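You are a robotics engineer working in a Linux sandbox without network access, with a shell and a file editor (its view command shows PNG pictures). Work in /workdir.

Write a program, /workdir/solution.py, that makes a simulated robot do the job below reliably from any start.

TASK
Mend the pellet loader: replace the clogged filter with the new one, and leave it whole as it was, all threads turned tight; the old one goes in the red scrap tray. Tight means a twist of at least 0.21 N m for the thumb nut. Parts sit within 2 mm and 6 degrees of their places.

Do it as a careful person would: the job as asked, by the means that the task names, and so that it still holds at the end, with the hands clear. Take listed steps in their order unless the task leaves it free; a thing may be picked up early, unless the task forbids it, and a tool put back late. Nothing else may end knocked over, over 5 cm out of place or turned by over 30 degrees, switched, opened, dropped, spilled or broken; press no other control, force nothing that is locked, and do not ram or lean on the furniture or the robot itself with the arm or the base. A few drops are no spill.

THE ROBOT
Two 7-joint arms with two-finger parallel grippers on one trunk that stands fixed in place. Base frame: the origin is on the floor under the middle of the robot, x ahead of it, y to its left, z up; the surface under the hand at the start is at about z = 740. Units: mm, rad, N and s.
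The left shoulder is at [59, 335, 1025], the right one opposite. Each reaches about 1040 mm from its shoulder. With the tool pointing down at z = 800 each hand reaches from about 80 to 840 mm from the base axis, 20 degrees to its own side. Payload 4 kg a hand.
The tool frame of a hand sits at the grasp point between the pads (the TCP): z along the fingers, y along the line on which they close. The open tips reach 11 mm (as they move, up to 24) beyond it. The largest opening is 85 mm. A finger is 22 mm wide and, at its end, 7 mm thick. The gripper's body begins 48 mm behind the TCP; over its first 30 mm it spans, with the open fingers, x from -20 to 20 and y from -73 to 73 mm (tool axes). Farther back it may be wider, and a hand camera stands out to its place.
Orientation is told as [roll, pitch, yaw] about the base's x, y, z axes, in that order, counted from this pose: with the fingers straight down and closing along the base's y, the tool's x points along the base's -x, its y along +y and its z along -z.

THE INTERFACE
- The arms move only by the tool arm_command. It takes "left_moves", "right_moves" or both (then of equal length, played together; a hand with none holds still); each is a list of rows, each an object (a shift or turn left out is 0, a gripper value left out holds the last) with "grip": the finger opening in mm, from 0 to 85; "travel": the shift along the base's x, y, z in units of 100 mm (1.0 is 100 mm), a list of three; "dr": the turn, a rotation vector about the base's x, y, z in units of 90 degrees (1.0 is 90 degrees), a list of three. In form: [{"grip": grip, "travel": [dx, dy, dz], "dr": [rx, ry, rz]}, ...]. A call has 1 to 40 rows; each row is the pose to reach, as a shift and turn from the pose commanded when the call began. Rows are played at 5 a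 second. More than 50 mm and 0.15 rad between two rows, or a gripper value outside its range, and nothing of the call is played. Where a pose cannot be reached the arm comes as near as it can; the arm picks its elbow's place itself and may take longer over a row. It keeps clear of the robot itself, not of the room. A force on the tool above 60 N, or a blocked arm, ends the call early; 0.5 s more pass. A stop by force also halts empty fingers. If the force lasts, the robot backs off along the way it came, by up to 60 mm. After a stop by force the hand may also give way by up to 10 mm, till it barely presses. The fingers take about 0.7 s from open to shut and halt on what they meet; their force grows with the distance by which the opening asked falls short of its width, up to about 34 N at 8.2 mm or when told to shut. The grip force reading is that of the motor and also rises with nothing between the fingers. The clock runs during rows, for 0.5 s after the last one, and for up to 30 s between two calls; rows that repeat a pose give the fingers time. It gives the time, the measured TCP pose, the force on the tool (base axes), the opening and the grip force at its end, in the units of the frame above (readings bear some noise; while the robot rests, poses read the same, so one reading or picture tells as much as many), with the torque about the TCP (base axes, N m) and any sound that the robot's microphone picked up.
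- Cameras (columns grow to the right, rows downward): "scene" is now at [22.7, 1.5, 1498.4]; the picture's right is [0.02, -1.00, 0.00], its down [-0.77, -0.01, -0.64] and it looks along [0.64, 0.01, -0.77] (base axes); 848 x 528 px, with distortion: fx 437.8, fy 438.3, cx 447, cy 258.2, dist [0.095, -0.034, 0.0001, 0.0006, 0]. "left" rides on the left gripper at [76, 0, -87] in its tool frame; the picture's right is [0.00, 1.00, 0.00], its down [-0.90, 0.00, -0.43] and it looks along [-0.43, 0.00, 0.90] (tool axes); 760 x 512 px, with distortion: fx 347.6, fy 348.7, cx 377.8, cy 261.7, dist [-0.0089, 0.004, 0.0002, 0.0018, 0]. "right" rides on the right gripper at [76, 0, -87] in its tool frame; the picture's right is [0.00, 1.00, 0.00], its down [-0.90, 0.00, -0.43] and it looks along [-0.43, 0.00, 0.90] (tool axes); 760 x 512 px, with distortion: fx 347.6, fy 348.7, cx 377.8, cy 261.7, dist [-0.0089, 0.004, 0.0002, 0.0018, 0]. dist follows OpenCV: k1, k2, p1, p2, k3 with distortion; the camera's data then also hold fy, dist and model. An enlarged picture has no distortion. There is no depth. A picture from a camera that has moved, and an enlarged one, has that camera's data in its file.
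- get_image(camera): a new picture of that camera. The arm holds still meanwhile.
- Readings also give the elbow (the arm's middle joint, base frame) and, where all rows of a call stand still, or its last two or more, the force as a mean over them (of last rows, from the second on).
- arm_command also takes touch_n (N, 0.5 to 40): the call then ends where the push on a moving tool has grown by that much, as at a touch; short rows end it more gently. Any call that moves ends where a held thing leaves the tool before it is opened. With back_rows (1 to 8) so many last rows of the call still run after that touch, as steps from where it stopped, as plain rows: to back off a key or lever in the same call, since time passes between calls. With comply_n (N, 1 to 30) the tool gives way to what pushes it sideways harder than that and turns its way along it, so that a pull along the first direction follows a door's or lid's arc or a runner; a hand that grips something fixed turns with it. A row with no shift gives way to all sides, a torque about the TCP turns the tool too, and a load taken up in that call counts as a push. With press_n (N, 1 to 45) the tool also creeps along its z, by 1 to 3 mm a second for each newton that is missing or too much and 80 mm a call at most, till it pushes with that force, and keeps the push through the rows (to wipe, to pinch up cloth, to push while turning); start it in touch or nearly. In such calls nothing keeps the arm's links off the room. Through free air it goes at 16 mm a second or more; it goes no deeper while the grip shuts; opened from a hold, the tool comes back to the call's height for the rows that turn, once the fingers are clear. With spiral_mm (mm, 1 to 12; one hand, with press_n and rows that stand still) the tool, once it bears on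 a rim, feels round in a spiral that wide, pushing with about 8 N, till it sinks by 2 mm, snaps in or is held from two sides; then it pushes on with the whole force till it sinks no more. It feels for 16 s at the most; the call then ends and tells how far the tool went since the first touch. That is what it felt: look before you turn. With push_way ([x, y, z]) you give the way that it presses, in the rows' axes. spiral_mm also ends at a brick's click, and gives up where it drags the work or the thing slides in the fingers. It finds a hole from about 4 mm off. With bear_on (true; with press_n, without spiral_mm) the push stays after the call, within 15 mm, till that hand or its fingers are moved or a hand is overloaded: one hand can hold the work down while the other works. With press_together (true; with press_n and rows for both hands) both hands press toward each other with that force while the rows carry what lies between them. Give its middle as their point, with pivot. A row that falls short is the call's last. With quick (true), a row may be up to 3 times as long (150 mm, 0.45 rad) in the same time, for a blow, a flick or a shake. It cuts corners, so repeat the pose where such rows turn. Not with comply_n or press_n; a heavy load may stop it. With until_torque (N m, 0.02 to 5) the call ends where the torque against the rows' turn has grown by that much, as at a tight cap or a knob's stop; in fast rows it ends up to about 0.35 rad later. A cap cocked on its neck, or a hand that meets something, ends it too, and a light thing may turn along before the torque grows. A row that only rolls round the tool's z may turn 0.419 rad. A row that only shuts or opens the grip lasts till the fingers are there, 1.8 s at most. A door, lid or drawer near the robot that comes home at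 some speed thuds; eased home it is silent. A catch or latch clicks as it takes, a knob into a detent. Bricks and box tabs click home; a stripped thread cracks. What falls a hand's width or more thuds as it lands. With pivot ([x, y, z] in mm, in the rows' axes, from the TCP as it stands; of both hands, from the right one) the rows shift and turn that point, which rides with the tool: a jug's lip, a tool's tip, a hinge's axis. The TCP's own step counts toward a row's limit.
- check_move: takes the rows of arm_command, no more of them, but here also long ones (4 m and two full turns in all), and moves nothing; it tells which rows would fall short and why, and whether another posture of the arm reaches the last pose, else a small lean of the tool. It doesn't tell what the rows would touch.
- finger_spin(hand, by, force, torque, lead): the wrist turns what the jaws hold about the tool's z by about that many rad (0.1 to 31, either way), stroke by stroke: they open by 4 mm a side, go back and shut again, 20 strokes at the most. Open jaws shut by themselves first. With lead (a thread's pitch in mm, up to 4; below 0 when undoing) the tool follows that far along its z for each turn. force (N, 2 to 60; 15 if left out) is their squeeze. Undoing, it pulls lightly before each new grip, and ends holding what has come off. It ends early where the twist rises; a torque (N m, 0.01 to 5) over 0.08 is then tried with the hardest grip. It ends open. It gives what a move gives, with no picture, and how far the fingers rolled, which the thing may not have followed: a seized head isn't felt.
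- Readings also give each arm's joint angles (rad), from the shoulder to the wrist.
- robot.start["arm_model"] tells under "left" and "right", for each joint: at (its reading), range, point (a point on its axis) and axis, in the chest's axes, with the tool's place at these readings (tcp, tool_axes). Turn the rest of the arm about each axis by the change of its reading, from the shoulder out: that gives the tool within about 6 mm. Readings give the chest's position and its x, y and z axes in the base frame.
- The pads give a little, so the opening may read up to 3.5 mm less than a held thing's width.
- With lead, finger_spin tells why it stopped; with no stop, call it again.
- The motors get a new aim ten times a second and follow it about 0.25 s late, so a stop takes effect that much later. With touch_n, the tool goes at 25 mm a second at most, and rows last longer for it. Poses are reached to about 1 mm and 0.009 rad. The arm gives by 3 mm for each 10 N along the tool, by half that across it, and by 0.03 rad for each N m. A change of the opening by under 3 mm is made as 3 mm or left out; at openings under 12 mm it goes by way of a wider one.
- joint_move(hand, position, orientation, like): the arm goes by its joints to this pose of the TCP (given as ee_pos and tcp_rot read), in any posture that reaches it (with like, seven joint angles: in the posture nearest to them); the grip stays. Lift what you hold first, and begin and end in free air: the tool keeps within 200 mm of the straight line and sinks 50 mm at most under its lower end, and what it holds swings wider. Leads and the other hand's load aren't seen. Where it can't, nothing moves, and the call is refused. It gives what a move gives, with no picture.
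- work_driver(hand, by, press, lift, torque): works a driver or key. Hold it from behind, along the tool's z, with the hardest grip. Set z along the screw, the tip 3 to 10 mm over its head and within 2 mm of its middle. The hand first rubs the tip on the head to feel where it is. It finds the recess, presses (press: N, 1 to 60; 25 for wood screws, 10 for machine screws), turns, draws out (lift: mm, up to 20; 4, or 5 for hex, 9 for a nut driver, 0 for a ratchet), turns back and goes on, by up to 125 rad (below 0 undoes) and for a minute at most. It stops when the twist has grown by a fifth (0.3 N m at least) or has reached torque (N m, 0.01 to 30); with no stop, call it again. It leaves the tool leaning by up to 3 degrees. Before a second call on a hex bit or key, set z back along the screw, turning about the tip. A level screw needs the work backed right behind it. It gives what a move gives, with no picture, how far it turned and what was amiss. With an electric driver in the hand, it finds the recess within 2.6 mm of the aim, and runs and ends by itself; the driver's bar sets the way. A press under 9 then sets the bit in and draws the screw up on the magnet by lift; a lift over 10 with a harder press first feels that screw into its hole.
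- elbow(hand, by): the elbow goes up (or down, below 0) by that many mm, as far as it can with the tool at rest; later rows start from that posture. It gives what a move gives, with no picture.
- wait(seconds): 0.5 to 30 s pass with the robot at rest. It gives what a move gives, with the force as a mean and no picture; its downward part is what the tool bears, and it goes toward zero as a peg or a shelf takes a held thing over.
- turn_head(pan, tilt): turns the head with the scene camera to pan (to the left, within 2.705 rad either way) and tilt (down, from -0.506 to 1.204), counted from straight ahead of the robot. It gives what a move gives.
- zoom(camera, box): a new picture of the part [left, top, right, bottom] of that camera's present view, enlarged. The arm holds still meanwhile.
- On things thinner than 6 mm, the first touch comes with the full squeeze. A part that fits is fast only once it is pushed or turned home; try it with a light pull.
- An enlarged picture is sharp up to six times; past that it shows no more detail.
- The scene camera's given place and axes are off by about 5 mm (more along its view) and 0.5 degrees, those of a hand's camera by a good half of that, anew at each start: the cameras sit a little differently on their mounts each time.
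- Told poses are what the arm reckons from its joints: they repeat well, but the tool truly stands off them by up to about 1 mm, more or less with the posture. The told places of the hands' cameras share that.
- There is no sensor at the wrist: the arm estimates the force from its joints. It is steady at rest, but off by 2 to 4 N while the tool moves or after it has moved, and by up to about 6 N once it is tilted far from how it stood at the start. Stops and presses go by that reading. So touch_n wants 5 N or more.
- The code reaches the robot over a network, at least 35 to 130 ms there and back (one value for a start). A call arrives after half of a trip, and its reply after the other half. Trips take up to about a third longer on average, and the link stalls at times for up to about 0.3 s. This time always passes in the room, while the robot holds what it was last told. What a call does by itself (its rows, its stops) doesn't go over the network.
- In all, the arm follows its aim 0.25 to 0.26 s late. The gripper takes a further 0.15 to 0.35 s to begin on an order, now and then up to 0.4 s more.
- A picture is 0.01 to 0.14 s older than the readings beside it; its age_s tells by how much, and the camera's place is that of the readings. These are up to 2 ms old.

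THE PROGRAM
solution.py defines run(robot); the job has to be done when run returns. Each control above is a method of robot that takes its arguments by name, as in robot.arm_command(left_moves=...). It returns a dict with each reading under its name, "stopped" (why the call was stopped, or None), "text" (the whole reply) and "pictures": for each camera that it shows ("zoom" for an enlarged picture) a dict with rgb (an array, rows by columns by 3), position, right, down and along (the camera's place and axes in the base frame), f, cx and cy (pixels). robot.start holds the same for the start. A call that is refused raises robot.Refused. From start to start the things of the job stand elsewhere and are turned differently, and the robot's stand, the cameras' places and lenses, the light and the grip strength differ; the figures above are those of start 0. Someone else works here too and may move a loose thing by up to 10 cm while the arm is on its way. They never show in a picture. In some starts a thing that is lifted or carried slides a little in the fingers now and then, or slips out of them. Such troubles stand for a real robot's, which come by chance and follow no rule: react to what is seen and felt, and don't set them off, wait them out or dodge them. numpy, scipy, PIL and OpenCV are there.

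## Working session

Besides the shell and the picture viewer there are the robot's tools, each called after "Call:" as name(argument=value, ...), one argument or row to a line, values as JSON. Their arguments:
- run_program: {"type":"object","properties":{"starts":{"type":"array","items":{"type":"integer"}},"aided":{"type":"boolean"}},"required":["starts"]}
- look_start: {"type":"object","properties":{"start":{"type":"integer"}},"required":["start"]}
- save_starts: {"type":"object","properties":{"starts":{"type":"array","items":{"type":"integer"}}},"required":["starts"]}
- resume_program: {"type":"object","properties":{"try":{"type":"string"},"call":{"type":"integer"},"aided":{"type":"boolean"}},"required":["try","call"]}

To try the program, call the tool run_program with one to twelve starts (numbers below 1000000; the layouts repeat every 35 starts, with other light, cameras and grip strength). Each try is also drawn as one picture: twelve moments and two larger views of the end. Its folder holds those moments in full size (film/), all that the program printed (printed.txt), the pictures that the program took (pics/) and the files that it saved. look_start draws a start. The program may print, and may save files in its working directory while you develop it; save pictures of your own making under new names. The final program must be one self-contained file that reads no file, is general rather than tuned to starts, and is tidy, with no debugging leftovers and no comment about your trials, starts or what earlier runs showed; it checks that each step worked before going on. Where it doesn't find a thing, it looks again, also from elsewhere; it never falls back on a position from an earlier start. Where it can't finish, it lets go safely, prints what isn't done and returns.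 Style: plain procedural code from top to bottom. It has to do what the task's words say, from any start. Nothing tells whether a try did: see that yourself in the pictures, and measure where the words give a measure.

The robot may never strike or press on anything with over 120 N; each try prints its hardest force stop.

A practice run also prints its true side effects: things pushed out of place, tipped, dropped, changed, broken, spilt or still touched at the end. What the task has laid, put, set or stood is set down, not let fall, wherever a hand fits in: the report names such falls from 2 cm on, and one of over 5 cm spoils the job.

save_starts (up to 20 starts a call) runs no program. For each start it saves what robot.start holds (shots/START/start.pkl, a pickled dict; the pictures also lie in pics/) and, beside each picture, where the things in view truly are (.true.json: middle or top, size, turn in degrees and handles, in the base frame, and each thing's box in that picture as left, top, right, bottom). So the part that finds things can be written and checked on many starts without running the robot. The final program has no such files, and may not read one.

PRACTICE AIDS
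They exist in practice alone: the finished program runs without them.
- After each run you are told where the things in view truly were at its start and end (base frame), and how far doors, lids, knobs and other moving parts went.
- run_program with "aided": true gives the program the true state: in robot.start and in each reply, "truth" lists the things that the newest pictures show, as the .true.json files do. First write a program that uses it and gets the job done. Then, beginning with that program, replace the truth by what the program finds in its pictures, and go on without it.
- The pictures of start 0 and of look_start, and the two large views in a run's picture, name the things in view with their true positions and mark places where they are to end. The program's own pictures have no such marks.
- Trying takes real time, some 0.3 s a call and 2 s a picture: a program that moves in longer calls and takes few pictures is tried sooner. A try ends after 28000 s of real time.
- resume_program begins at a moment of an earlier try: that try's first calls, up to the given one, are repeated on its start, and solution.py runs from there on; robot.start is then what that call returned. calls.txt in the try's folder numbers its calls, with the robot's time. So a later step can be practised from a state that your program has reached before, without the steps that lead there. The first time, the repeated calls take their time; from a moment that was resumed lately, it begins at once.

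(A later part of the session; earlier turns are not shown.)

```bash
cd /workdir && cat src/c_vision.py
```

```text
# ---------------------------------------------------------------- pictures

def project(pic, points):
    d = np.asarray(points, float) - pic["position"]
    depth = np.maximum(d @ pic["along"], 1.0)
    x, y = np.clip(d @ pic["right"] / depth, -1.5, 1.5), np.clip(d @ pic["down"] / depth, -1.5, 1.5)
    k1, k2, p1, p2, k3 = pic.get("dist", np.zeros(5))
    r = x * x + y * y
    gain = 1 + r * (k1 + r * (k2 + r * k3))
    x, y = x * gain + 2 * p1 * x * y + p2 * (r + 2 * x * x), y * gain + p1 * (r + 2 * y * y) + 2 * p2 * x * y
    return np.stack([pic["cx"] + pic["f"] * x, pic["cy"] + pic.get("fy", pic["f"]) * y], -1)


def sample(image, pixels):
    pixels = pixels.astype(np.float32)
    return cv2.remap(image, pixels[..., 0], pixels[..., 1], cv2.INTER_LINEAR)


def in_view(pic, pixels):
    return sample(pic["free"], pixels.reshape(len(pixels), -1, 2)).reshape(pixels.shape[:-1]) > 0.99


def corrected(pic, fix):
    """The picture with its camera shifted and turned by fix, given in the camera's own axes."""
    axes = np.stack([pic["right"], pic["down"], pic["along"]], 1)
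    right, down, along = (axes @ turn(fix[3:])).T
    return dict(pic, position=pic["position"] + axes @ fix[:3], right=right, down=down, along=along)


def prepared(pic, point=None, axes=None, width=None):
    """Adds log colours and the mask of pixels that a hand's own fingers leave free."""
    free = np.ones(pic["rgb"].shape[:2], np.float32)
    free[:2] = free[-2:] = free[:, :2] = free[:, -2:] = 0
    if point is not None:
        for low, high in gripper_boxes(width)[:9]:
            corners = np.stack(np.meshgrid(*zip(low - 0.7, high + 0.7)), -1).reshape(-1, 3)
            cv2.fillConvexPoly(free, cv2.convexHull(project(pic, point + corners @ axes.T).astype(np.int32)), 0)
    return dict(pic, free=free, log=np.log(cv2.GaussianBlur(pic["rgb"].astype(np.float32), (0, 0), 0.8) + 8))


def shade(pic, kind):
    """A picture in which things of this kind are brighter than what lies round them."""
    red, green, blue = np.moveaxis(pic["log"], -1, 0)
    if kind in ("old filter", "new filter"):
        return blue - (red + green) / 2
    if kind == "cover":
        return np.minimum(red - green, 1.5 * (green - blue))
    if kind == "tray":
        return red - green - np.maximum(green - blue, 0)
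    return -(red + green + blue) / 3


def from_above(pic, image, middle, z, half, step):
    """The level plane at height z as seen in the picture: points, values and where it is in view."""
    line = np.arange(-half, half + step / 2, step)
    x, y = np.meshgrid(middle[0] + line, middle[1] + line, indexing="ij")
    points = np.stack([x, y, np.full_like(x, z)], -1)
    pixels = project(pic, points)
    return points, sample(image, pixels), in_view(pic, pixels).astype(np.float32)


def ring_contrast(values, seen, step, inner, outer):
    """How much brighter the inner ring (radii in mm) is than the outer one, round each point."""
    line = np.arange(-int(outer[1] / step), int(outer[1] / step) + 1) * step
    radius = np.hypot(*np.meshgrid(line, line))
    means, enough = [], True
    for low, high in (inner, outer):
        kernel = ((radius >= low) & (radius <= high)).astype(np.float32)
        share = cv2.filter2D(seen, -1, kernel / kernel.sum(), borderType=cv2.BORDER_CONSTANT)
        total = cv2.filter2D(values * seen, -1, kernel / kernel.sum(), borderType=cv2.BORDER_CONSTANT)
        means.append(total / np.maximum(share, 0.01))
        enough = enough & (share > 0.45)
    return np.where(enough, means[0] - means[1], 0).astype(np.float32)


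# ---------------------------------------------------------------- fitting outlines

def rim(xy, z, face, crease=False):
    """Points of the edge between an upright wall along a counter-clockwise line and a face that looks up (1) or down (-1).

    A row holds the point, the wall's outward normal, the face's normal and whether the edge shows as a crease too."""
    along = np.gradient(xy, axis=0)
    along /= np.linalg.norm(along, axis=1, keepdims=True)
    return np.array([(x, y, z, dy, -dx, 0, 0, 0, face, crease) for (x, y), (dx, dy) in zip(xy, along)])


def ring(radius, z, face, count, crease=False, middle=(0, 0), lobes=0.0):
    """The rim of a round wall, or with a radius below zero that of a hole."""
    angle = np.linspace(0, 2 * np.pi, count, endpoint=False) * np.sign(radius)
    return rim(middle + (abs(radius) + lobes * np.cos(8 * angle))[:, None] * toward(angle)[:, :2], z, face, crease)


def plate(xy, bottom, top):
    return np.vstack([rim(xy, bottom, -1), rim(xy, top, 1)])


def lid_rims():
    rims = [ring(14.1, 63, 1, 40, True), ring(17, 60.2, 1, 40), ring(16.7, 47, -1, 40), ring(37.1, 36.1, 1, 60, True)]
    for angle in STUD_ANGLES:
        rims.append(plate(68 * toward(angle + np.linspace(0.24, 1.85, 24))[:, :2], 0.3, 4.5))
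        rims.append(ring(-5.4, 5, 1, 14, True, STUD_CIRCLE * toward(angle)[:2]))
        for a, b in (((70, -12), (92, -12)), ((94, -10), (94, 10)), ((92, 12), (70, 12))):
            rims.append(plate(np.linspace(a, b, 8) @ turn(UP * angle)[:2, :2].T, 0.3, 4.5))
    return rims


RIMS = {kind: np.vstack(rims) for kind, rims in {
    "nut": [ring(13.8, 7.3, -1, 88, lobes=1.02), ring(13.7, 17.9, 1, 88, True, lobes=1.02), ring(9, 0, -1, 32, True),
            ring(-4.6, 18, 1, 20, True), ring(-4.6, 0, -1, 20, True)],
    "lid": lid_rims(),
    "cover": [ring(28.1, 8.1, -1, 90), ring(28.1, 12.5, 1, 90)],
    "old filter": [ring(28, 72, 1, 90, True), ring(-14.5, 70, 1, 50, True), ring(28, 0, -1, 40)],
    "new filter": [ring(27.9, 71.7, 1, 90), ring(27.9, 66.5, -1, 90, True), ring(-14.6, 71.8, 1, 40),
                   ring(-14.6, 68.4, -1, 40), ring(28.1, 1, -1, 60)],
    "tray": [plate(np.linspace(a, b, 30)[3:-3], 0, 35) for a, b in TRAY_SIDES]}.items()}


def outline(pic, thing):
    """The outline as the camera sees it: points in the thing's axes, their pixels, pixel normals, pixels per mm."""
    kind, at, rot = thing["kind"], thing["at"], thing["rot"]
    eye, rims = (pic["position"] - at) @ rot, RIMS[kind]
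    rounds = [solid[2:] for solid in PARTS[kind]["solids"] if solid[:2] == (0, 0)]
    local, walls, faces, crease = rims[:, :3], rims[:, 3:6], rims[:, 6:9], rims[:, 9] > 0
    wall_seen, face_seen = ((eye - local) * walls).sum(1) > 0, ((eye - local) * faces).sum(1) > 0
    rows = [np.hstack([local, np.cross(UP, walls), np.where(wall_seen[:, None], faces, walls)])
            [(wall_seen != face_seen) | wall_seen & crease]]
    if kind in ("nut", "old filter") and abs(eye[2]) < np.hypot(*eye[:2]):
        for radius, bottom, top in rounds:
            for side in toward(np.arctan2(eye[1], eye[0]) + np.array([-1, 1]) * np.arccos(radius / np.hypot(*eye[:2]))):
                rows += [np.r_[radius * side + z * UP, UP, side] for z in np.arange(bottom + 1, top, radius / 10)]
    rows = np.vstack(rows)
    rays = rows[:, None, :3] + np.arange(6, 75, 3)[:, None] * eye / np.linalg.norm(eye)
    off_axis, covered = np.hypot(rays[..., 0], rays[..., 1]), np.zeros(len(rows), bool)
    for radius, bottom, top in rounds:
        covered |= ((off_axis < radius - 1.5) & (rays[..., 2] > bottom) & (rays[..., 2] < top)).any(1)
    local, tangents, normals = np.hsplit(rows[~covered], 3)
    pixels, along, out = project(pic, at + np.array([local, local + 0.1 * tangents, local + 0.1 * normals]) @ rot.T)
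    across = (along - pixels)[:, ::-1] * [-1, 1] / (np.linalg.norm(along - pixels, axis=1, keepdims=True) + 1e-9)
    across *= np.sign((across * (out - pixels)).sum(1))[:, None]
    return local, pixels, across, pic["f"] / np.linalg.norm(local.mean(0) - eye)


def edge_strength(pic, kind, pixels, across):
    """How clear an edge of this kind of thing runs through each pixel, square to its normal."""
    tint = {"nut": (-1.5, 1.5, 0), "lid": (-1.5, 1.5, 0), "old filter": (-0.5, -0.5, 1)}.get(kind)
    image, steps = pic["log"] if tint else shade(pic, kind), []
    for way in (across[:, None], across[:, None, ::-1] * [-1, 1]):
        step = sample(image, pixels - 1.2 * way) - sample(image, pixels + 1.2 * way)
        steps.append(np.abs(step.mean(2)) + np.abs(step @ tint) if tint else step)
    return np.maximum(steps[0] - 0.7 * np.abs(steps[1]), 0) * in_view(pic, pixels)


def match(pic, thing):
    """How well the picture bears out the thing: how far edges on its outline stand out from those beside it."""
    _, pixels, across, scale = outline(pic, thing)
    offsets = 0.5 * np.arange(-13, 14)
    strength = edge_strength(pic, thing["kind"], pixels[:, None] + offsets[:, None] * across[:, None], across)
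    on, beside = strength[:, np.abs(offsets) <= max(0.8, 0.45 * scale)].max(1), strength[:, np.abs(offsets) >= 3].mean(1)
    return ((on - beside) / (on + beside + 0.05))[in_view(pic, pixels)].sum() / max(in_view(pic, pixels).sum(), len(on) / 2)


def fit_edges(scene, spread, reaches):
    """Finds the unknowns that draw outlines onto edges; scene turns them into pairs of a picture and a thing."""
    spread, change = np.array(spread, float), np.zeros(len(spread))
    for reach in reaches:
        scenes = [scene((change + nudge) * spread) for nudge in np.vstack([0 * change, 0.001 * np.eye(len(change))])]
        table = []
        for (pic, thing), *nudged in zip(*scenes):
            local, pixels, across, scale = outline(pic, thing)
            count = int(max(4, 2 * reach * scale))
            offsets = 0.5 * np.arange(-count, count + 1)
            strength = edge_strength(pic, thing["kind"], pixels[:, None] + offsets[:, None] * across[:, None], across)
            best = np.argmax(strength * (1 - 0.5 * (offsets / offsets[-1]) ** 2), 1).clip(1, 2 * count - 1)
            left, peak, right = (strength[np.arange(len(best)), best + k] for k in (-1, 0, 1))
            found = offsets[best] + 0.25 * np.clip((right - left) / np.maximum(2 * peak - left - right, 1e-6), -2, 2)
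            clear = (peak > 0.03) * (peak >= np.maximum(left, right)) * np.minimum(peak / 0.12, 1)
            slopes = [((project(p, t["at"] + local @ t["rot"].T) - pixels) * across).sum(1) / 0.001 for p, t in nudged]
            table.append(np.column_stack([found, clear, np.full(len(found), scale), *slopes])[in_view(pic, pixels)])
        table = np.vstack(table)
        (found, clear, scale), slopes = table[:, :3].T, table[:, 3:]
        step, width = 0 * change, np.maximum(0.7, 0.3 * reach * scale)
        for _ in range(6):
            weight = clear / (1 + ((found - slopes @ step) / width) ** 2) ** 2 / width ** 2
            step = np.linalg.solve((slopes.T * weight) @ slopes + np.eye(len(step)), (slopes.T * weight) @ found - change)
        change += step
    return change * spread


def moved(thing, axes, change):
    """The thing shifted along and turned about these axes; it turns about the middle of its top."""
    rot = turn(axes @ change[3:]) @ thing["rot"]
    lever = PARTS[thing["kind"]]["height"] * UP
    return dict(thing, at=thing["at"] + axes @ change[:3] + (thing["rot"] - rot) @ lever, rot=rot)


def fit(pics, thing, spread, axes=np.eye(3), reaches=(2, 1.5, 1, 1)):
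    """The thing moved so that its outline fits the pictures; spread tells how freely it may shift and turn."""
    change = fit_edges(lambda change: [(pic, moved(thing, axes, change)) for pic in pics], spread, reaches)
    seen = moved(thing, axes, change)
    return dict(seen, match=np.mean(sorted(match(pic, seen) for pic in pics)[-2:]))


def spins(thing):
    """The thing turned about its axis in all the ways that look different."""
    period, count = {"nut": (np.pi / 4, 5), "lid": (2 * np.pi / 3, 80)}.get(thing["kind"], (0, 1))
    return [dict(thing, rot=thing["rot"] @ turn(UP * period * (k - count // 2) / count)) for k in range(count)]


def rough_fit(pic, thing, half, axes=np.eye(3)[:, :2]):
    """Tries all shifts up to half along two axes, and all ways round, for the one with most edge under the outline."""
    def best_shift(guess, half):
        local, _, across, scale = outline(pic, guess)
        line = np.linspace(-half, half, 2 * min(int(half * scale / 1.3), 20) + 1)
        shifts = np.stack(np.meshgrid(line, line), -1).reshape(-1, 2) @ axes.T
        pixels = project(pic, (guess["at"] + local @ guess["rot"].T)[:, None] + shifts)
        scores = np.minimum(edge_strength(pic, guess["kind"], pixels, across), 0.15).sum(0)
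        return dict(guess, at=guess["at"] + shifts[np.argmax(scores)], score=scores.max())

    if thing["kind"] == "lid":
        thing, half = best_shift(thing, half), 0
    return max((best_shift(guess, half) for guess in spins(thing)), key=lambda t: t["score"])


def locate(pic, thing, half, depths=(-6, 0, 6)):
    """The thing as the picture shows it within half of the guess; "off" is how far it seems out of its plane."""
    found = [fit([pic], rough_fit(pic, dict(thing, at=thing["at"] + z * UP), half), (5, 5, 3, 0, 0, 0.2)) for z in depths]
    seen = max(found, key=lambda t: t["match"])
    ray = on_axis(seen, PARTS[thing["kind"]]["height"]) - pic["position"]
    off = ray * (seen["at"][2] - thing["at"][2]) / ray[2]
    return dict(seen, at=seen["at"] - off, off=off)


# ---------------------------------------------------------------- finding things

# Height over the foot, inner and outer ring, least contrast between them.
SPOTS = {"nut": (14, (0, 12), (18, 24), 0.25), "lid": (57, (0, 15), (21, 28), 0.25),
         "cover": (12, (0, 25), (32, 40), 0.15), "old filter": (70, (16, 27), (32, 40), 0.1),
         "new filter": (70, (16, 27), (32, 40), 0.35)}


def spots(pic, kind, middle, half, foot):
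    """Places, best first, where the picture has a patch of this kind's size and colour."""
    height, inner, outer, least = SPOTS[kind]
    step = 1.5 if half < 250 else 2.5
    points, values, seen = from_above(pic, shade(pic, kind), middle, foot + height, half + outer[1], step)
    score = ring_contrast(values, seen, step, inner, outer)
    peaks = (score > least) & (score == cv2.dilate(score, np.ones((int(30 / step) | 1,) * 2)))
    peaks &= apart(points, middle) <= half
    order = np.argsort(-score[peaks])[:12]
    return [dict(thing_at(kind, p - height * UP), contrast=s) for p, s in zip(points[peaks][order], score[peaks][order])]


def spot_tray(pic, middle, half):
    points, values, seen = from_above(pic, shade(pic, "tray"), middle, TABLE + 20, half, 2.5)
    red = cv2.morphologyEx(((values > 0.5) * seen).astype(np.uint8), cv2.MORPH_CLOSE, np.ones((5, 5)))
    count, labels, stats, _ = cv2.connectedComponentsWithStats(red)
    if count < 2:
        return None
    patch = points[labels == 1 + np.argmax(stats[1:, cv2.CC_STAT_AREA])][:, :2]
    centre, size, angle = cv2.minAreaRect(patch.astype(np.float32))
    if not (80 < min(size) < 170 and 110 < max(size) < 200):
        return None
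    return thing_at("tray", [*centre, TABLE], np.radians(angle + (90 if size[1] > size[0] else 0)))


def spot_loader(pic, middle, half):
    """The closed loader, by its three dark nuts round the dark knob: its middle, yaw and how clear it is."""
    scores = []
    for kind in ("nut", "lid"):
        height, inner, outer, _ = SPOTS[kind]
        points, values, seen = from_above(pic, shade(pic, kind), middle, PARTS[kind]["seat"] + height, half, 2.5)
        scores.append(np.sqrt(ring_contrast(values, seen, 2.5, inner, outer).clip(0.01, 2)))
    best = (0, None, None)
    for yaw in np.radians(np.arange(-60, 60, 2)):
        total = scores[1].copy()
        for shift in np.round(toward(yaw + STUD_ANGLES)[:, :2] * STUD_CIRCLE / 2.5).astype(int):
            total *= np.roll(scores[0], -shift, (0, 1))
        index = np.unravel_index(np.argmax(total), total.shape)
        if total[index] > best[0]:
            best = (total[index], points[index] * [1, 1, 0], yaw)
    return best[1], best[2], np.sqrt(best[0])


# ---------------------------------------------------------------- finding a thing in any pose

# The shade of its patch, the patch's height on its axis, its radius, its least contrast; the step of the search.
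PATCHES = {"nut": ("dark", 12, 14, 0.15, 2.0), "lid": ("dark", 52, 18, 0.15, 3.5), "cover": ("cover", 12, 24, 0.04, 3.0),
           "old filter": ("dark", 36, 34, 0.08, 4.0), "new filter": ("new filter", 36, 42, 0.012, 4.0)}


def patches(pics, kind, middle, half):
    """Points, best first, at which the pictures agree on a patch of this kind's size and colour."""
    colour, _, radius, least, _ = PATCHES[kind]
    images, heights, layers = [shade(pic, colour) for pic in pics], TABLE + np.arange(12, 160, 8), []
    images = [np.clip(image - np.median(image) - 0.2, 0, 0.7 if colour == "dark" else 0.25) for image in images]
    for z in heights:
        planes = [from_above(pic, image, middle, z, half, 3) for pic, image in zip(pics, images)]
        contrasts = [ring_contrast(values, seen, 3, (0, radius), (radius + 3, radius + 12)) for _, values, seen in planes]
        layers.append(np.sort(contrasts, 0)[-3:].mean(0))
    score, points = np.max(layers, 0), planes[0][0]
    points[..., 2] = heights[np.argmax(layers, 0)]
    peaks = (score > least) & (score == cv2.dilate(score, np.ones((2 * radius // 3 + 2,) * 2)))
    log("patches", np.column_stack([points[peaks], score[peaks]])[np.argsort(-score[peaks])[:5]].round(2).tolist())  #D
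    return points[peaks][np.argsort(-score[peaks])]


def edge_maps(pic, kind):
    """How clear an edge lies near each pixel, for sixteen directions of its normal."""
    (rows, columns), blur = pic["free"].shape, PATCHES[kind][4] / 2
    pixels = np.stack(np.meshgrid(np.arange(columns), np.arange(rows)), -1)
    maps = [edge_strength(pic, kind, pixels, np.tile(way[:2], (rows, 1))) for way in toward(np.arange(16) * np.pi / 8)]
    return np.array([cv2.GaussianBlur(cv2.dilate(np.minimum(m, 0.2), np.ones((3, 3))), (0, 0), blur) for m in maps])


def best_shift(pics, maps, guess, shifts):
    """The guess moved by that one of the shifts which brings most edge under its outline in all the pictures."""
    scores, middle = 0, on_axis(guess, PARTS[guess["kind"]]["height"] / 2)
    for pic, edges in zip(pics, maps):
        _, pixels, across, _ = outline(pic, guess)
        way = np.round(np.arctan2(across[:, 1], across[:, 0]) * 8 / np.pi) % 16
        first = np.column_stack([way, np.round(pixels[:, ::-1])])[in_view(pic, pixels)] @ edges.strides // edges.itemsize
        jumps = np.round(project(pic, middle + shifts) - project(pic, middle)) @ [1, edges.shape[2]]
        every = first.astype(int)[::1 + len(first) // 80]
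        scores = scores + edges.take(every[:, None] + jumps.astype(int), mode="clip").sum(0) / max(len(every), 30)
    return dict(guess, at=guess["at"] + shifts[np.argmax(scores)], score=scores.max())


def at_rest(thing):
    """The thing as it would rest on what is under it, if it nearly does; else None."""
    part, axis = PARTS[thing["kind"]], thing["rot"][:, 2]
    change = min((lean - lean_of(thing) for lean in part["rests"]), key=abs)
    rot = turn(change * toward(np.arctan2(axis[0], -axis[1]))) @ thing["rot"]
    rest = dict(thing, rot=rot, at=on_axis(thing, part["hold"]) - part["hold"] * rot[:, 2])
    gap = lowest(rest) - floor_at(rest["at"])
    if abs(change) < (0.1 if thing["kind"] == "lid" else 0.25) and (abs(gap) < 4 or gap > 9):
        return dict(rest, at=rest["at"] - UP * gap * (gap < 4))
    return None


def pose_near(pics, maps, thing, point):
    """The pose, leaning in whatever way, in which the pictures show the thing with its patch near this point."""
    (_, height, _, _, step), rests = PATCHES[thing["kind"]], PARTS[thing["kind"]]["rests"]

    def grid(wide, high):
        return step * np.mgrid[-wide:wide + 1, -wide:wide + 1, -high:high + 1].reshape(3, -1).T

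    def best(guesses, shifts, count):
        return sorted((best_shift(pics, maps, guess, shifts) for guess in guesses), key=lambda t: -t["score"])[:count]

    def leaning(leans, rise):
        for lean in leans:
            for way in np.linspace(0, 2 * np.pi, 1 + int(32 * np.sin(lean)), endpoint=False):
                rot = turn(lean * toward(way)) @ turn(UP * yaw_of(thing["rot"]))
                yield {"kind": thing["kind"], "rot": rot, "at": point + rise * UP - height * rot[:, 2]}

    lying = [dict(t, at=t["at"] + UP * (floor_at(point) - lowest(t))) for t in leaning(rests, 0)]
    propped = [t for rise in (-9, 0, 9) for t in leaning(np.arange(0, max(*rests, 1.5) + 0.1, np.pi / 16), rise * step)
               if lowest(t) > TABLE - 3 * step]
    found = []
    for guess in best(lying, grid(9, 0), 4) + best(propped, grid(6, 4), 8):
        guess = best(spins(guess), grid(1, 1), 1)[0]
        seen = fit(pics, guess, (4, 4, 4, 0.12, 0.12, 0.1), guess["rot"], (5, 4, 3, 2))
        seen = max(spins(seen), key=lambda t: sum(match(pic, t) for pic in pics)) if thing["kind"] == "nut" else seen
        seen = fit(pics, seen, (3, 3, 3, 0.1, 0.1, 0.1), seen["rot"])
        log("    pose", on_axis(seen, PARTS[seen["kind"]]["height"] / 2), lean_of(seen), lowest(seen), guess["score"], seen["match"], bool(at_rest(seen)))  #D
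        found.append(at_rest(seen) or dict(seen, match=seen["match"] - 0.07 - (lowest(seen) < TABLE - 4)))
    return max(found, key=lambda t: t["match"])
```

```bash
cd /workdir && cat src/d_look.py
```

```text
# ---------------------------------------------------------------- looking

def look(camera):
    pic = world["robot"].get_image(camera=camera)["pictures"][camera]
    if camera == "scene":
        keep(camera, pic)  #D
        return prepared(pic)
    keep(camera, pic)  #D
    return prepared(corrected(pic, world[camera]["fix"]), *tool_pose(camera), reading(camera, "grip_width"))


def view(hand, place):
    """A picture straight down onto a place from well above, or from as near to it as the hand gets."""
    use(hand)
    heading = outward(hand, place)
    state = np.array([place[0], place[1], TABLE + 210, heading, 0.4])
    state[:3] -= 70 * toward(heading)
    while not in_reach(hand, state) and apart(state, SHOULDER[hand]) > 400:
        state += [*(-15 * toward(heading)), 0, 0.02]
    travel(hand, state, 85)
    return look(hand)


def overview(pan=0.0, tilt=0.88):
    """A picture from the head, with both arms out of its way."""
    use("left")
    use("right")
    world["robot"].turn_head(pan=pan, tilt=tilt)
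    return look("scene")


def hidden(pic, thing, cylinders):
    """Whether one of these cylinders stands in the thing's place or in the line of sight to it."""
    top = on_axis(thing, PARTS[thing["kind"]]["height"] - 5)
    way = pic["position"] - top
    level, height = gaps(top + np.outer(np.arange(0, 150, 4), way / np.linalg.norm(way)), cylinders)
    return bool(((level < 0) & (height < 0)).any())


def sight(name, pic, half):
    """The thing of this name, if the picture shows it within half of its believed place."""
    thing = things[name]
    others = spots(pic, thing["kind"], thing["at"], half, thing["at"][2]) if upright(thing) else []
    guesses = [thing] + [dict(thing, at=spot["at"]) for spot in others if not hidden(pic, spot, obstacles(name))]
    for guess in sorted(guesses, key=lambda guess: apart(guess["at"], thing["at"])):
        seen = locate(pic, guess, 12)
        log("  sight", name, seen["at"], seen["off"][2], seen["match"])  #D
        if seen["match"] > SEEN:
            return seen
    return None


def notice(pic, *without):
    """Notes where the picture shows that a thing standing on the table has been moved."""
    for name in [name for name in homes if name not in without]:
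        thing = things[name]
        if thing["at"][2] < TABLE + 1 and apart(thing["at"], pic["position"]) < 400 and not thing.get("lost"):
            seen = sight(name, pic, 125)
            if seen and seen["match"] > SEEN + 0.1 and apart(seen["at"], thing["at"]) > 15:
                log("NOTICE", name, thing["at"], seen["at"], seen["match"])  #D
                things[name] = seen


def nearer_hand(place):
    return "left" if apart(place, SHOULDER["left"]) < max(850, apart(place, SHOULDER["right"])) else "right"


def patch_of(thing):
    return on_axis(thing, PATCHES[thing["kind"]][1])


def search(name):
    """Looks for a thing from four sides, round the place where it was last believed to be, then all over the table."""
    thing, loader = things[name], things["housing"]["at"]
    others = np.array([patch_of(things[other]) for other in homes if other != name and not things[other].get("lost")])
    farther = [loader + [x, y, 0] for x in (-240, 20) for y in (-340, 0, 340)]
    for place in [patch_of(thing)] + sorted(farther, key=lambda place: apart(place, thing["at"])):
        hand = nearer_hand(place)
        around = place + np.array([(-120, 0, 0), (0, 100, 0), (70, 0, 0), (0, -100, 0)]) @ turn(UP * outward(hand, place)).T
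        pics = [view(hand, np.minimum(point, loader + [BACK, np.inf, 0])) for point in around]
        maps = [edge_maps(pic, thing["kind"]) for pic in pics]
        points = [p for p in patches(pics, thing["kind"], place, 270) if np.linalg.norm(others - p, axis=1).min() > 22]
        for point in points[:4]:
            seen = pose_near(pics, maps, thing, point)
            log("SEARCH", name, point, on_axis(seen, PARTS[seen["kind"]]["height"] / 2), np.degrees(lean_of(seen)), seen["match"])  #D
            if seen["match"] > SEEN and np.linalg.norm(others - patch_of(seen), axis=1).min() > 18:
                things[name] = seen
                return
    raise Setback(f"the {name} is nowhere to be seen")


def whereabouts(name):
    if things[name].get("lost"):
        search(name)
    return things[name]


def place_loader(middle, yaw):
    things["housing"] = thing_at("housing", [middle[0], middle[1], TABLE], yaw)
    for name in ("lid", "cover", "old filter", "new filter"):
        homes[name] = thing_at(name, [middle[0], middle[1], PARTS[name]["seat"]], yaw)
    for name, angle in zip(NUTS, STUD_ANGLES):
        homes[name] = thing_at("nut", things["housing"]["at"] + STUD_CIRCLE * toward(yaw + angle), yaw)
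        homes[name]["at"][2] = PARTS["nut"]["seat"]
    things.update({name: dict(home) for name, home in homes.items() if name != "new filter"})


def find_loader():
    """Spots the loader from the head and makes sure of it with the left hand's camera."""
    for pan, tilt in [(0, 0.88), (0.35, 0.8), (-0.35, 0.8), (0, 1.1)]:
        middle, yaw, clear = spot_loader(overview(pan, tilt), np.array([620.0, 0, 0]), 480)
        log("loader", middle, yaw, clear)  #D
        if clear > 0.3:
            middle, yaw, clear = spot_loader(view("left", middle), middle, 170)
            log("loader", middle, yaw, clear)  #D
            if clear > 0.4:
                return place_loader(middle, yaw)
    raise Setback("the loader is nowhere to be seen")


def find_spares():
    """Finds the scrap tray and the new filter."""
    middle = np.array([620.0, 0, TABLE])
    for pan, tilt in [(0, 0.88), (0.35, 0.8), (-0.35, 0.8), (0, 1.1)]:
        pic = overview(pan, tilt)
        tray = spot_tray(pic, middle, 560)
        if tray and "tray" not in things:
            things["tray"] = tray
        if "new filter" not in things:
            found = [locate(pic, spot, 10, [0]) for spot in spots(pic, "new filter", middle, 480, TABLE)]
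            log("new", [(t["at"], t["match"]) for t in found])  #D
            if found and max(t["match"] for t in found) > SEEN - 0.08:
                things["new filter"] = max(found, key=lambda t: t["match"])
        if "tray" in things and "new filter" in things:
            return
    raise Setback("the scrap tray or the new filter is nowhere to be seen")


def calibrate():
    """Sees the lid from several sides, which tells how the left camera sits and where the loader truly is."""
    guess, pics = homes["lid"], []
    world["left"]["fix"] = np.zeros(6)
    out = outward("left", guess["at"])
    for askew, height in [(0, 135), (-1.5, 100), (0, 85), (1.5, 100)]:
        state = np.array([*(guess["at"] + height * UP - 30 * toward(out + askew)), out + askew, 0])
        while not in_reach("left", state) and apart(state, SHOULDER["left"]) > 400:
            state[:3] -= 5 * toward(out)
        travel("left", state, 85)
        pics.append(look("left"))
    lids = [locate(pic, guess, 14, (-8, -4, 0, 4, 8)) for pic in pics]
    log("  lids", [(t["at"], yaw_of(t["rot"]), t["match"]) for t in lids])  #D
    rows = [np.column_stack([pic["right"], pic["down"], pic["along"], -np.eye(3)[:, :2]]) for pic in pics]
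    rough = np.linalg.lstsq(np.vstack(rows), np.hstack([guess["at"] - t["at"] - t["off"] for t in lids]), rcond=None)[0]
    rough = np.r_[rough[:3], 0, 0, 0, guess["at"][:2] + rough[3:], np.median([yaw_of(lid["rot"]) for lid in lids])]

    def scene(change):
        x = rough + change
        return [(corrected(pic, x[:6]), thing_at("lid", [x[6], x[7], guess["at"][2]], x[8])) for pic in pics]

    change = fit_edges(scene, (2, 2, 2, 0.006, 0.006, 0.006, 2, 2, 0.02), (2, 1.5, 1, 1, 1))
    found, agreement = rough + change, np.mean([match(*pair) for pair in scene(change)])
    log("calibrated", rough, found, agreement)  #D
    if agreement < SEEN - 0.12 or np.abs(found[:3]).max() > 15:
        raise Setback("the views of the lid do not agree")
    world["left"]["fix"] = found[:6]
    place_loader(found[6:8], found[8])


def check_hold(hand, pic):
    """Notes how the held thing now sits in the fingers, and gives how far it has slid."""
    pose, axes = held_pose(hand), turn(UP * measured(hand)[3])
    firm = fit([pic], rough_fit(pic, pose, 2.5, axes[:, :2] * [1, 0.5]), (3, 1, 0.3, 0, 0.007, 0.1), axes)
    slid = fit([pic], rough_fit(pic, dict(pose, at=pose["at"] - 7 * UP), 12, axes[:, ::2]), (3, 1, 3, 0, 0.07, 0.1), axes)
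    sunk = slid["at"][2] < pose["at"][2] - 1.5
    seen = slid if slid["match"] > firm["match"] + (0.12 if sunk or firm["match"] < SEEN else 0.3) else firm
    log("hold", pose["name"], (seen["at"] - pose["at"]) @ axes, Rotation.from_matrix(axes.T @ seen["rot"] @ pose["rot"].T @ axes).as_rotvec(), [round(t["match"], 2) for t in (firm, slid)], seen["at"])  #D
    if seen["match"] < SEEN:
        return np.inf
    hold(hand, pose["name"], seen)
    return np.linalg.norm(seen["at"] - pose["at"])
```

```bash
cd /workdir && sed -n 1,290p src/e_task.py
```

```text
# ---------------------------------------------------------------- taking and setting down

TILTS = (0, 0.1, 0.2, 0.28, 0.35, 0.45, 0.55, 0.65, 0.75)
LEAST_TILT, MOST_TILT = -0.6, 1.05
HOVER = 45.0

# A grip is a heading, a tilt, the height of the pinch point on the thing's axis, and the thing's width there.


def opening(width):
    return min(width + 20, 85)


def usual_grip(thing, heading, tilt):
    return heading, tilt, PARTS[thing["kind"]]["hold"], PARTS[thing["kind"]]["width"]


def pinch_state(thing, heading, tilt, height=None):
    x, y, z = on_axis(thing, height or PARTS[thing["kind"]]["hold"])
    return np.array([x, y, max(z, floor_at(thing["at"]) + 1 + 7 * np.cos(tilt) + 11 * abs(np.sin(tilt))), heading, tilt])


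def grip_cost(hand, thing, grip, body, cylinders):
    """How awkward it is to have the fingers round the thing in this way; infinite where they cannot be."""
    state, loader = pinch_state(thing, *grip[:3]), things["housing"]["at"]
    rise = max(HOVER, STUD_TOP + 10 - lowest(thing) if apart(state, loader) < 60 else 0)
    room = room_round(state, body, cylinders) if in_reach(hand, state) and in_reach(hand, raised(state, rise)) else 0
    if room < 1:
        return np.inf
    behind = max(0, (state[0] + body @ tool_axes(state)[0]).max() - loader[0] - BACK)
    return 2 * abs(grip[1]) + 0.3 * abs(wrap(grip[0] - outward(hand, state))) + (16 - room) / 6 + behind / 40


def plan(hand, name, target=None, tilts=TILTS):
    """The best grip for an upright thing, with which it can also be put at the target."""
    thing, best = things[name], (np.inf, None)
    body, cylinders = body_points(opening(PARTS[thing["kind"]]["width"])), obstacles(name)

    def costs_at(pose, headings, tilt):
        return np.array([grip_cost(hand, pose, usual_grip(pose, heading, tilt), body, cylinders)
                         if abs(wrap(heading - outward(hand, pose["at"]))) < 2.2 - 1.5 * tilt else np.inf for heading in headings])

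    headings = outward(hand, thing["at"]) + np.arange(-2.1, 2.2, 0.15)
    for tilt in tilts:
        if 2 * tilt > best[0]:
            break
        costs = costs_at(thing, headings, tilt)
        if target and np.isfinite(costs).any():
            there = costs_at(target, headings + wrap(yaw_of(target["rot"] @ thing["rot"].T)), tilt)
            costs += there if thing["kind"] in ("lid", "cover") else there.min()
        if costs.min() < best[0]:
            best = (costs.min(), usual_grip(thing, headings[np.argmin(costs)], tilt))
    return best[1]


def setting_tilt(held, tilt):
    """The tilt at which a held thing is set down as nearly upright as it can rest, and how far it then leans."""
    if abs(held["rot"][1, 2]) > 0.7:
        return tilt, np.pi / 2
    for lean in PARTS[held["kind"]]["rests"]:
        for wanted in wrap(upright_tilt(held) + np.array([-lean, lean])):
            if LEAST_TILT - 0.2 < wanted < MOST_TILT + 0.2:
                return np.clip(wanted, LEAST_TILT, MOST_TILT), lean
    return np.clip(upright_tilt(held), LEAST_TILT, MOST_TILT), np.pi


def righting_plan(hand, name, thing):
    """The best grip for a thing that lies in any way, and how far it will lean once it has been set down again."""
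    kind, axis, lean = thing["kind"], thing["rot"][:, 2], lean_of(thing)
    height, width = (10, 56) if kind == "cover" and lean > 0.8 else (PARTS[kind]["hold"], PARTS[kind]["width"])
    by_knob, out = kind in ("lid", "cover") and width < 40, outward(hand, thing["at"])
    cylinders, bodies, best = obstacles(name), {}, (np.inf, None, np.inf)
    for heading in out + wrap(np.arctan2(axis[1], axis[0]) - out + np.arange(24) * np.pi / 12):
        for tilt in np.arange(LEAST_TILT, MOST_TILT, 0.1):
            held = dict(thing, rot=tool_axes([0, 0, 0, heading, tilt]).T @ thing["rot"])
            if abs(held["rot"][1, 2]) < 0.11 and not (by_knob and abs(upright_tilt(held)) > 0.76):
                grip = (heading, tilt, height, width)
            elif abs(held["rot"][1, 2]) > 0.98 and kind not in ("lid", "cover"):
                grip = (heading, tilt, PARTS[kind]["height"] / 2, PARTS[kind]["height"])
            else:
                continue
            last_tilt, left = setting_tilt(held, tilt)
            cost = 4 * left + 5 * abs(abs(wrap(upright_tilt(held) - last_tilt)) - left) * (grip[3] == width)
            if cost + 2 * abs(tilt) < best[0] and handy(hand, pinch_state(thing, *grip[:3])):
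                if grip[3] not in bodies:
                    bodies[grip[3]] = body_points(opening(grip[3]))
                cost += grip_cost(hand, thing, grip, bodies[grip[3]], cylinders)
                best = min(best, (cost, grip, left), key=lambda option: option[0])
    return best[1:]


def hover_and_see(hand, name, grip):
    """Goes over a thing and looks at it; tells whether it is where it was believed to be."""
    thing = things[name]
    use(hand)
    travel(hand, raised(pinch_state(thing, *grip[:3]), HOVER), opening(grip[3]))
    pic = look(hand)
    notice(pic, name)
    seen = sight(name, pic, 30)
    if seen is None:
        things[name] = dict(thing, lost=True)
        return False
    log("seen", name, seen["at"], yaw_of(seen["rot"]), seen["match"])  #D
    if hand == "right" and thing["at"][2] > TABLE + 5:
        # The thing's place is known from the left camera, so this tells how the right one sits.
        world[hand]["fix"][:3] += np.array([pic["right"], pic["down"], pic["along"]]) @ (thing["at"] - seen["at"] - seen["off"])
        return True
    things[name] = seen
    return apart(seen["at"], thing["at"]) < 12


def take(hand, name, grip):
    """Tries to grip a thing, which is looked at twice on the way; tells whether the hand holds it."""
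    if not hover_and_see(hand, name, grip):
        return False
    thing, state = things[name], pinch_state(things[name], *grip[:3])
    play(hand, [raised(state, HOVER - 5)] + line(raised(state, HOVER - 5), state, 15) + [state])
    seen = locate(look(hand), thing, 6, (-3, 0, 3))
    log("between", name, seen["at"] - thing["at"], measured(hand) - state, seen["off"][2], seen["match"])  #D
    if measured(hand)[2] < state[2] + 3 and (seen["match"] > SEEN and apart(seen["at"], thing["at"]) < 6 or not upright(thing)):
        set_grip(hand, 0)
        if abs(reading(hand, "grip_width") - grip[3]) < 4:
            hold(hand, name, thing)
            world[hand]["held"]["at"][1] -= (on_axis(thing, grip[2]) - tool_pose(hand)[0]) @ tool_pose(hand)[1][:, 1]
            return True
        log("TEXT width", reading(hand, "grip_width"), grip)  #D
        set_grip(hand, opening(grip[3]))
    move(hand, raised(state, HOVER), 25)
    things[name] = dict(thing, lost=True)
    return False


def let_go(hand):
    """Takes the load off the held thing, opens and draws up."""
    state, width = world[hand]["state"].copy(), world[hand]["held"]["width"]
    state[2] = measured(hand)[2] - 0.5
    move(hand, state)
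    put_away(hand)
    set_grip(hand, opening(width))
    move(hand, raised(state, HOVER), 25)


def free_places(hand, near):
    """Free places on the table for the held thing that are well within reach, those near a point first."""
    held, loader = world[hand]["held"], things["housing"]["at"]
    radius = max(np.hypot(x, y) + r for x, y, r, _, _ in PARTS[held["kind"]]["solids"])
    x, y = np.meshgrid(np.arange(-300, BACK - 80 - radius, 10), np.arange(-400, 450, 10))
    places = loader + np.column_stack([x.ravel(), y.ravel(), 0 * x.ravel()])
    level, height = gaps(places, obstacles(held["name"]))
    room = (level - radius - np.where(height < -32, 65, 45)).min(1)
    for blocked in world["blocked"]:
        room = np.minimum(room, apart(places, blocked) - 2 * radius - 50)
    beyond = np.maximum(np.abs(apart(places, SHOULDER["left"]) - 510) - 170, apart(places, SHOULDER[hand]) - 760)
    order = np.argsort(apart(places, near) + 20 * np.maximum(-room, 0) + 20 * np.maximum(beyond, 0))
    return places[np.r_[order[:10], order[10:800:10]]]


def parking_state(hand, near):
    """The state in which the hand sets its load down on a free place: upright, or so that it can be righted next."""
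    held = world[hand]["held"]
    tilt, lean = setting_tilt(held, near[4])
    body, cylinders = body_points(opening(held["width"])), obstacles(held["name"])
    for place in free_places(hand, near):
        out = outward(hand, place)
        wanted = 0 if held["kind"] == "nut" else np.clip(wrap(near[3] - out), -1.5, 1.5)
        for askew in sorted(wanted + np.arange(-4, 4, 0.25), key=lambda askew: abs(askew - wanted)):
            state = np.array([*place, out + askew, tilt])
            pose = dict(held, at=tool_axes(state) @ held["at"], rot=tool_axes(state) @ held["rot"])
            state[:3] -= [*on_axis(pose, PARTS[held["kind"]]["height"] / 2)[:2], lowest(pose)]
            pose["at"] = pose["at"] + state[:3]
            if abs(askew) < 2.1 and handy(hand, state) and handy(hand, raised(state, HOVER)) \
                    and room_round(raised(state, 5), body, cylinders) > 10 \
                    and (lean == 0 or righting_plan("left", held["name"], pose)[1] < lean):
                return state
    raise Setback(f"there is no free place for the {held['name']}")


def set_down(hand, state):
    """Lowers the held thing to this state and on till it bears, and lets go."""
    name = world[hand]["held"]["name"]
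    for depth in range(4, 24, 4):
        play(hand, line(world[hand]["state"], raised(state, 8), 15) * (depth == 4)
             + line(raised(state, 12 - depth), raised(state, -depth), 5))
        if measured(hand)[2] > state[2] - depth + 1.8:
            break
    log("set down", held_pose(hand)["at"], lowest(held_pose(hand)), np.degrees(lean_of(held_pose(hand))))  #D
    if measured(hand)[2] > state[2] + 14:
        world["blocked"].append(state)
        raise Setback(f"something is under the {name}")
    let_go(hand)
    things[name]["at"][2] += floor_at(state[:3]) - lowest(things[name])
    things[name] = sight(name, look(hand), 30) or dict(things[name], lost=True)


def park(hand):
    """Sets the held thing down on a free place nearby."""
    start, name = world[hand]["state"], world[hand]["held"]["name"]
    state = parking_state(hand, start)
    for _ in range(4):
        travel(hand, raised(state, 36))
        pic = look(hand)
        check_hold(hand, pic)
        notice(pic, name)
        last, state = state, parking_state(hand, start)
        if np.linalg.norm((state - last) * [1, 1, 0, 50, 50]) < 22:
            return set_down(hand, state)
    raise Setback(f"there is no free place for the {name}")


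def fetch(hand, name, target=None, tilts=TILTS):
    """Takes a thing so that it can be put at the target; if need be it is first stood up or brought nearer."""
    for _ in range(10):
        thing = whereabouts(name)
        grip = plan(hand, name, target, tilts) if upright(thing) else None
        if grip:
            if take(hand, name, grip):
                return
            continue
        helper, grip = "left", righting_plan("left", name, thing)[0]
        if grip is None:
            helper, grip = "right", righting_plan("right", name, thing)[0]
        log("RIGHTING", name, helper, grip)  #D
        if grip is None:
            things[name]["lost"] = True
            raise Setback(f"there is no way to get the fingers round the {name}")
        if take(helper, name, grip):
            park(helper)
            things[name]["lost"] = True
    raise Setback(f"the {name} could not be gripped")


def lower_into_place(name, heading, holds=lambda state: True):
    """Brings the held part over its place and lowers it, trying a little to each side where it bears too early."""
    home, part = homes[name], PARTS[homes[name]["kind"]]
    over = np.array([*home["at"][:2], part["entry"]])
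    travel("left", carrying_state("left", over + UP * max(10, STUD_TOP + 8 - part["entry"]), heading))
    shifts = [np.zeros(3)] + [r * toward(a) for r, n in ((2, 6), (4, 10)) for a in np.linspace(0, 2 * np.pi, n, endpoint=False)]
    for shift in shifts:
        if check_hold("left", look("left")) > 4.5:
            raise Setback(f"the {name} has shifted in the fingers")
        if name == "lid":
            heading = measured("left")[3] + wrap(yaw_of(home["rot"] @ held_pose("left")["rot"].T), 2 * np.pi / 3)
        state = carrying_state("left", over + shift, heading)
        if not in_reach("left", state, REACH + 14):
            break
        move("left", raised(state, 4), 15)
        state -= (measured("left") - raised(state, 4)) * [0.7, 0.7, 0, 0.7, 0]
        move("left", raised(state, -5.5), 3.5)
        log("try", name, shift, held_pose("left")["at"] - over, reading("left", "contact_force"))  #D
        if home["kind"] == "nut":
            if held_pose("left")["at"][2] < part["entry"] - 1.1 and holds(state):
                return
        elif held_pose("left")["at"][2] < part["entry"] - 2.7:
            move("left", raised(state, part["seat"] - part["entry"] - 4), 4)
            log("seated", name, held_pose("left")["at"] - home["at"])  #D
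            if held_pose("left")["at"][2] < part["seat"] + 3:
                return
        move("left", raised(world["left"]["state"], state[2] + 8 - world["left"]["state"][2]), 10)
    raise Setback(f"the {name} does not go into its place")


# ---------------------------------------------------------------- thumb nuts

def on_stud(name):
    """Whether a nut is on its stud; if it has just been found there, notes how far over its seat it stands."""
    lost, nut = things[name].get("lost"), whereabouts(name)
    over = nut["at"] - homes[name]["at"]
    there = upright(nut) and np.hypot(*over[:2]) < 5 and -4 < over[2] < 13
    if there and lost:
        nut["risen"] = np.clip(over[2], 0, THREAD)
    return there


def nut_stance(name):
    """How the hand works a nut: its heading, its tilt, and the two headings between which it can turn."""
    stud = homes[name]["at"]
    out = outward("left", stud)
    for tilt, sweep in ((0, 2.4), (0.15, 0.85), (0.25, 0.85), (0.35, 0.85)):
        if in_reach("left", np.array([stud[0], stud[1], STUD_TOP + 18, out + sweep, tilt])):
            break
    radial = stud - things["housing"]["at"]
    return out + np.clip(wrap(np.arctan2(radial[1], radial[0]) - out, np.pi), -sweep, sweep), tilt, out - sweep, out + sweep


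def swing(heading, rise=0.0):
    """Turns the left hand about the upright axis of the nut; rise lifts or presses it meanwhile."""
    arm = world["left"]
    start, tilted = arm["state"], abs(arm["state"][4]) > 0.01
```

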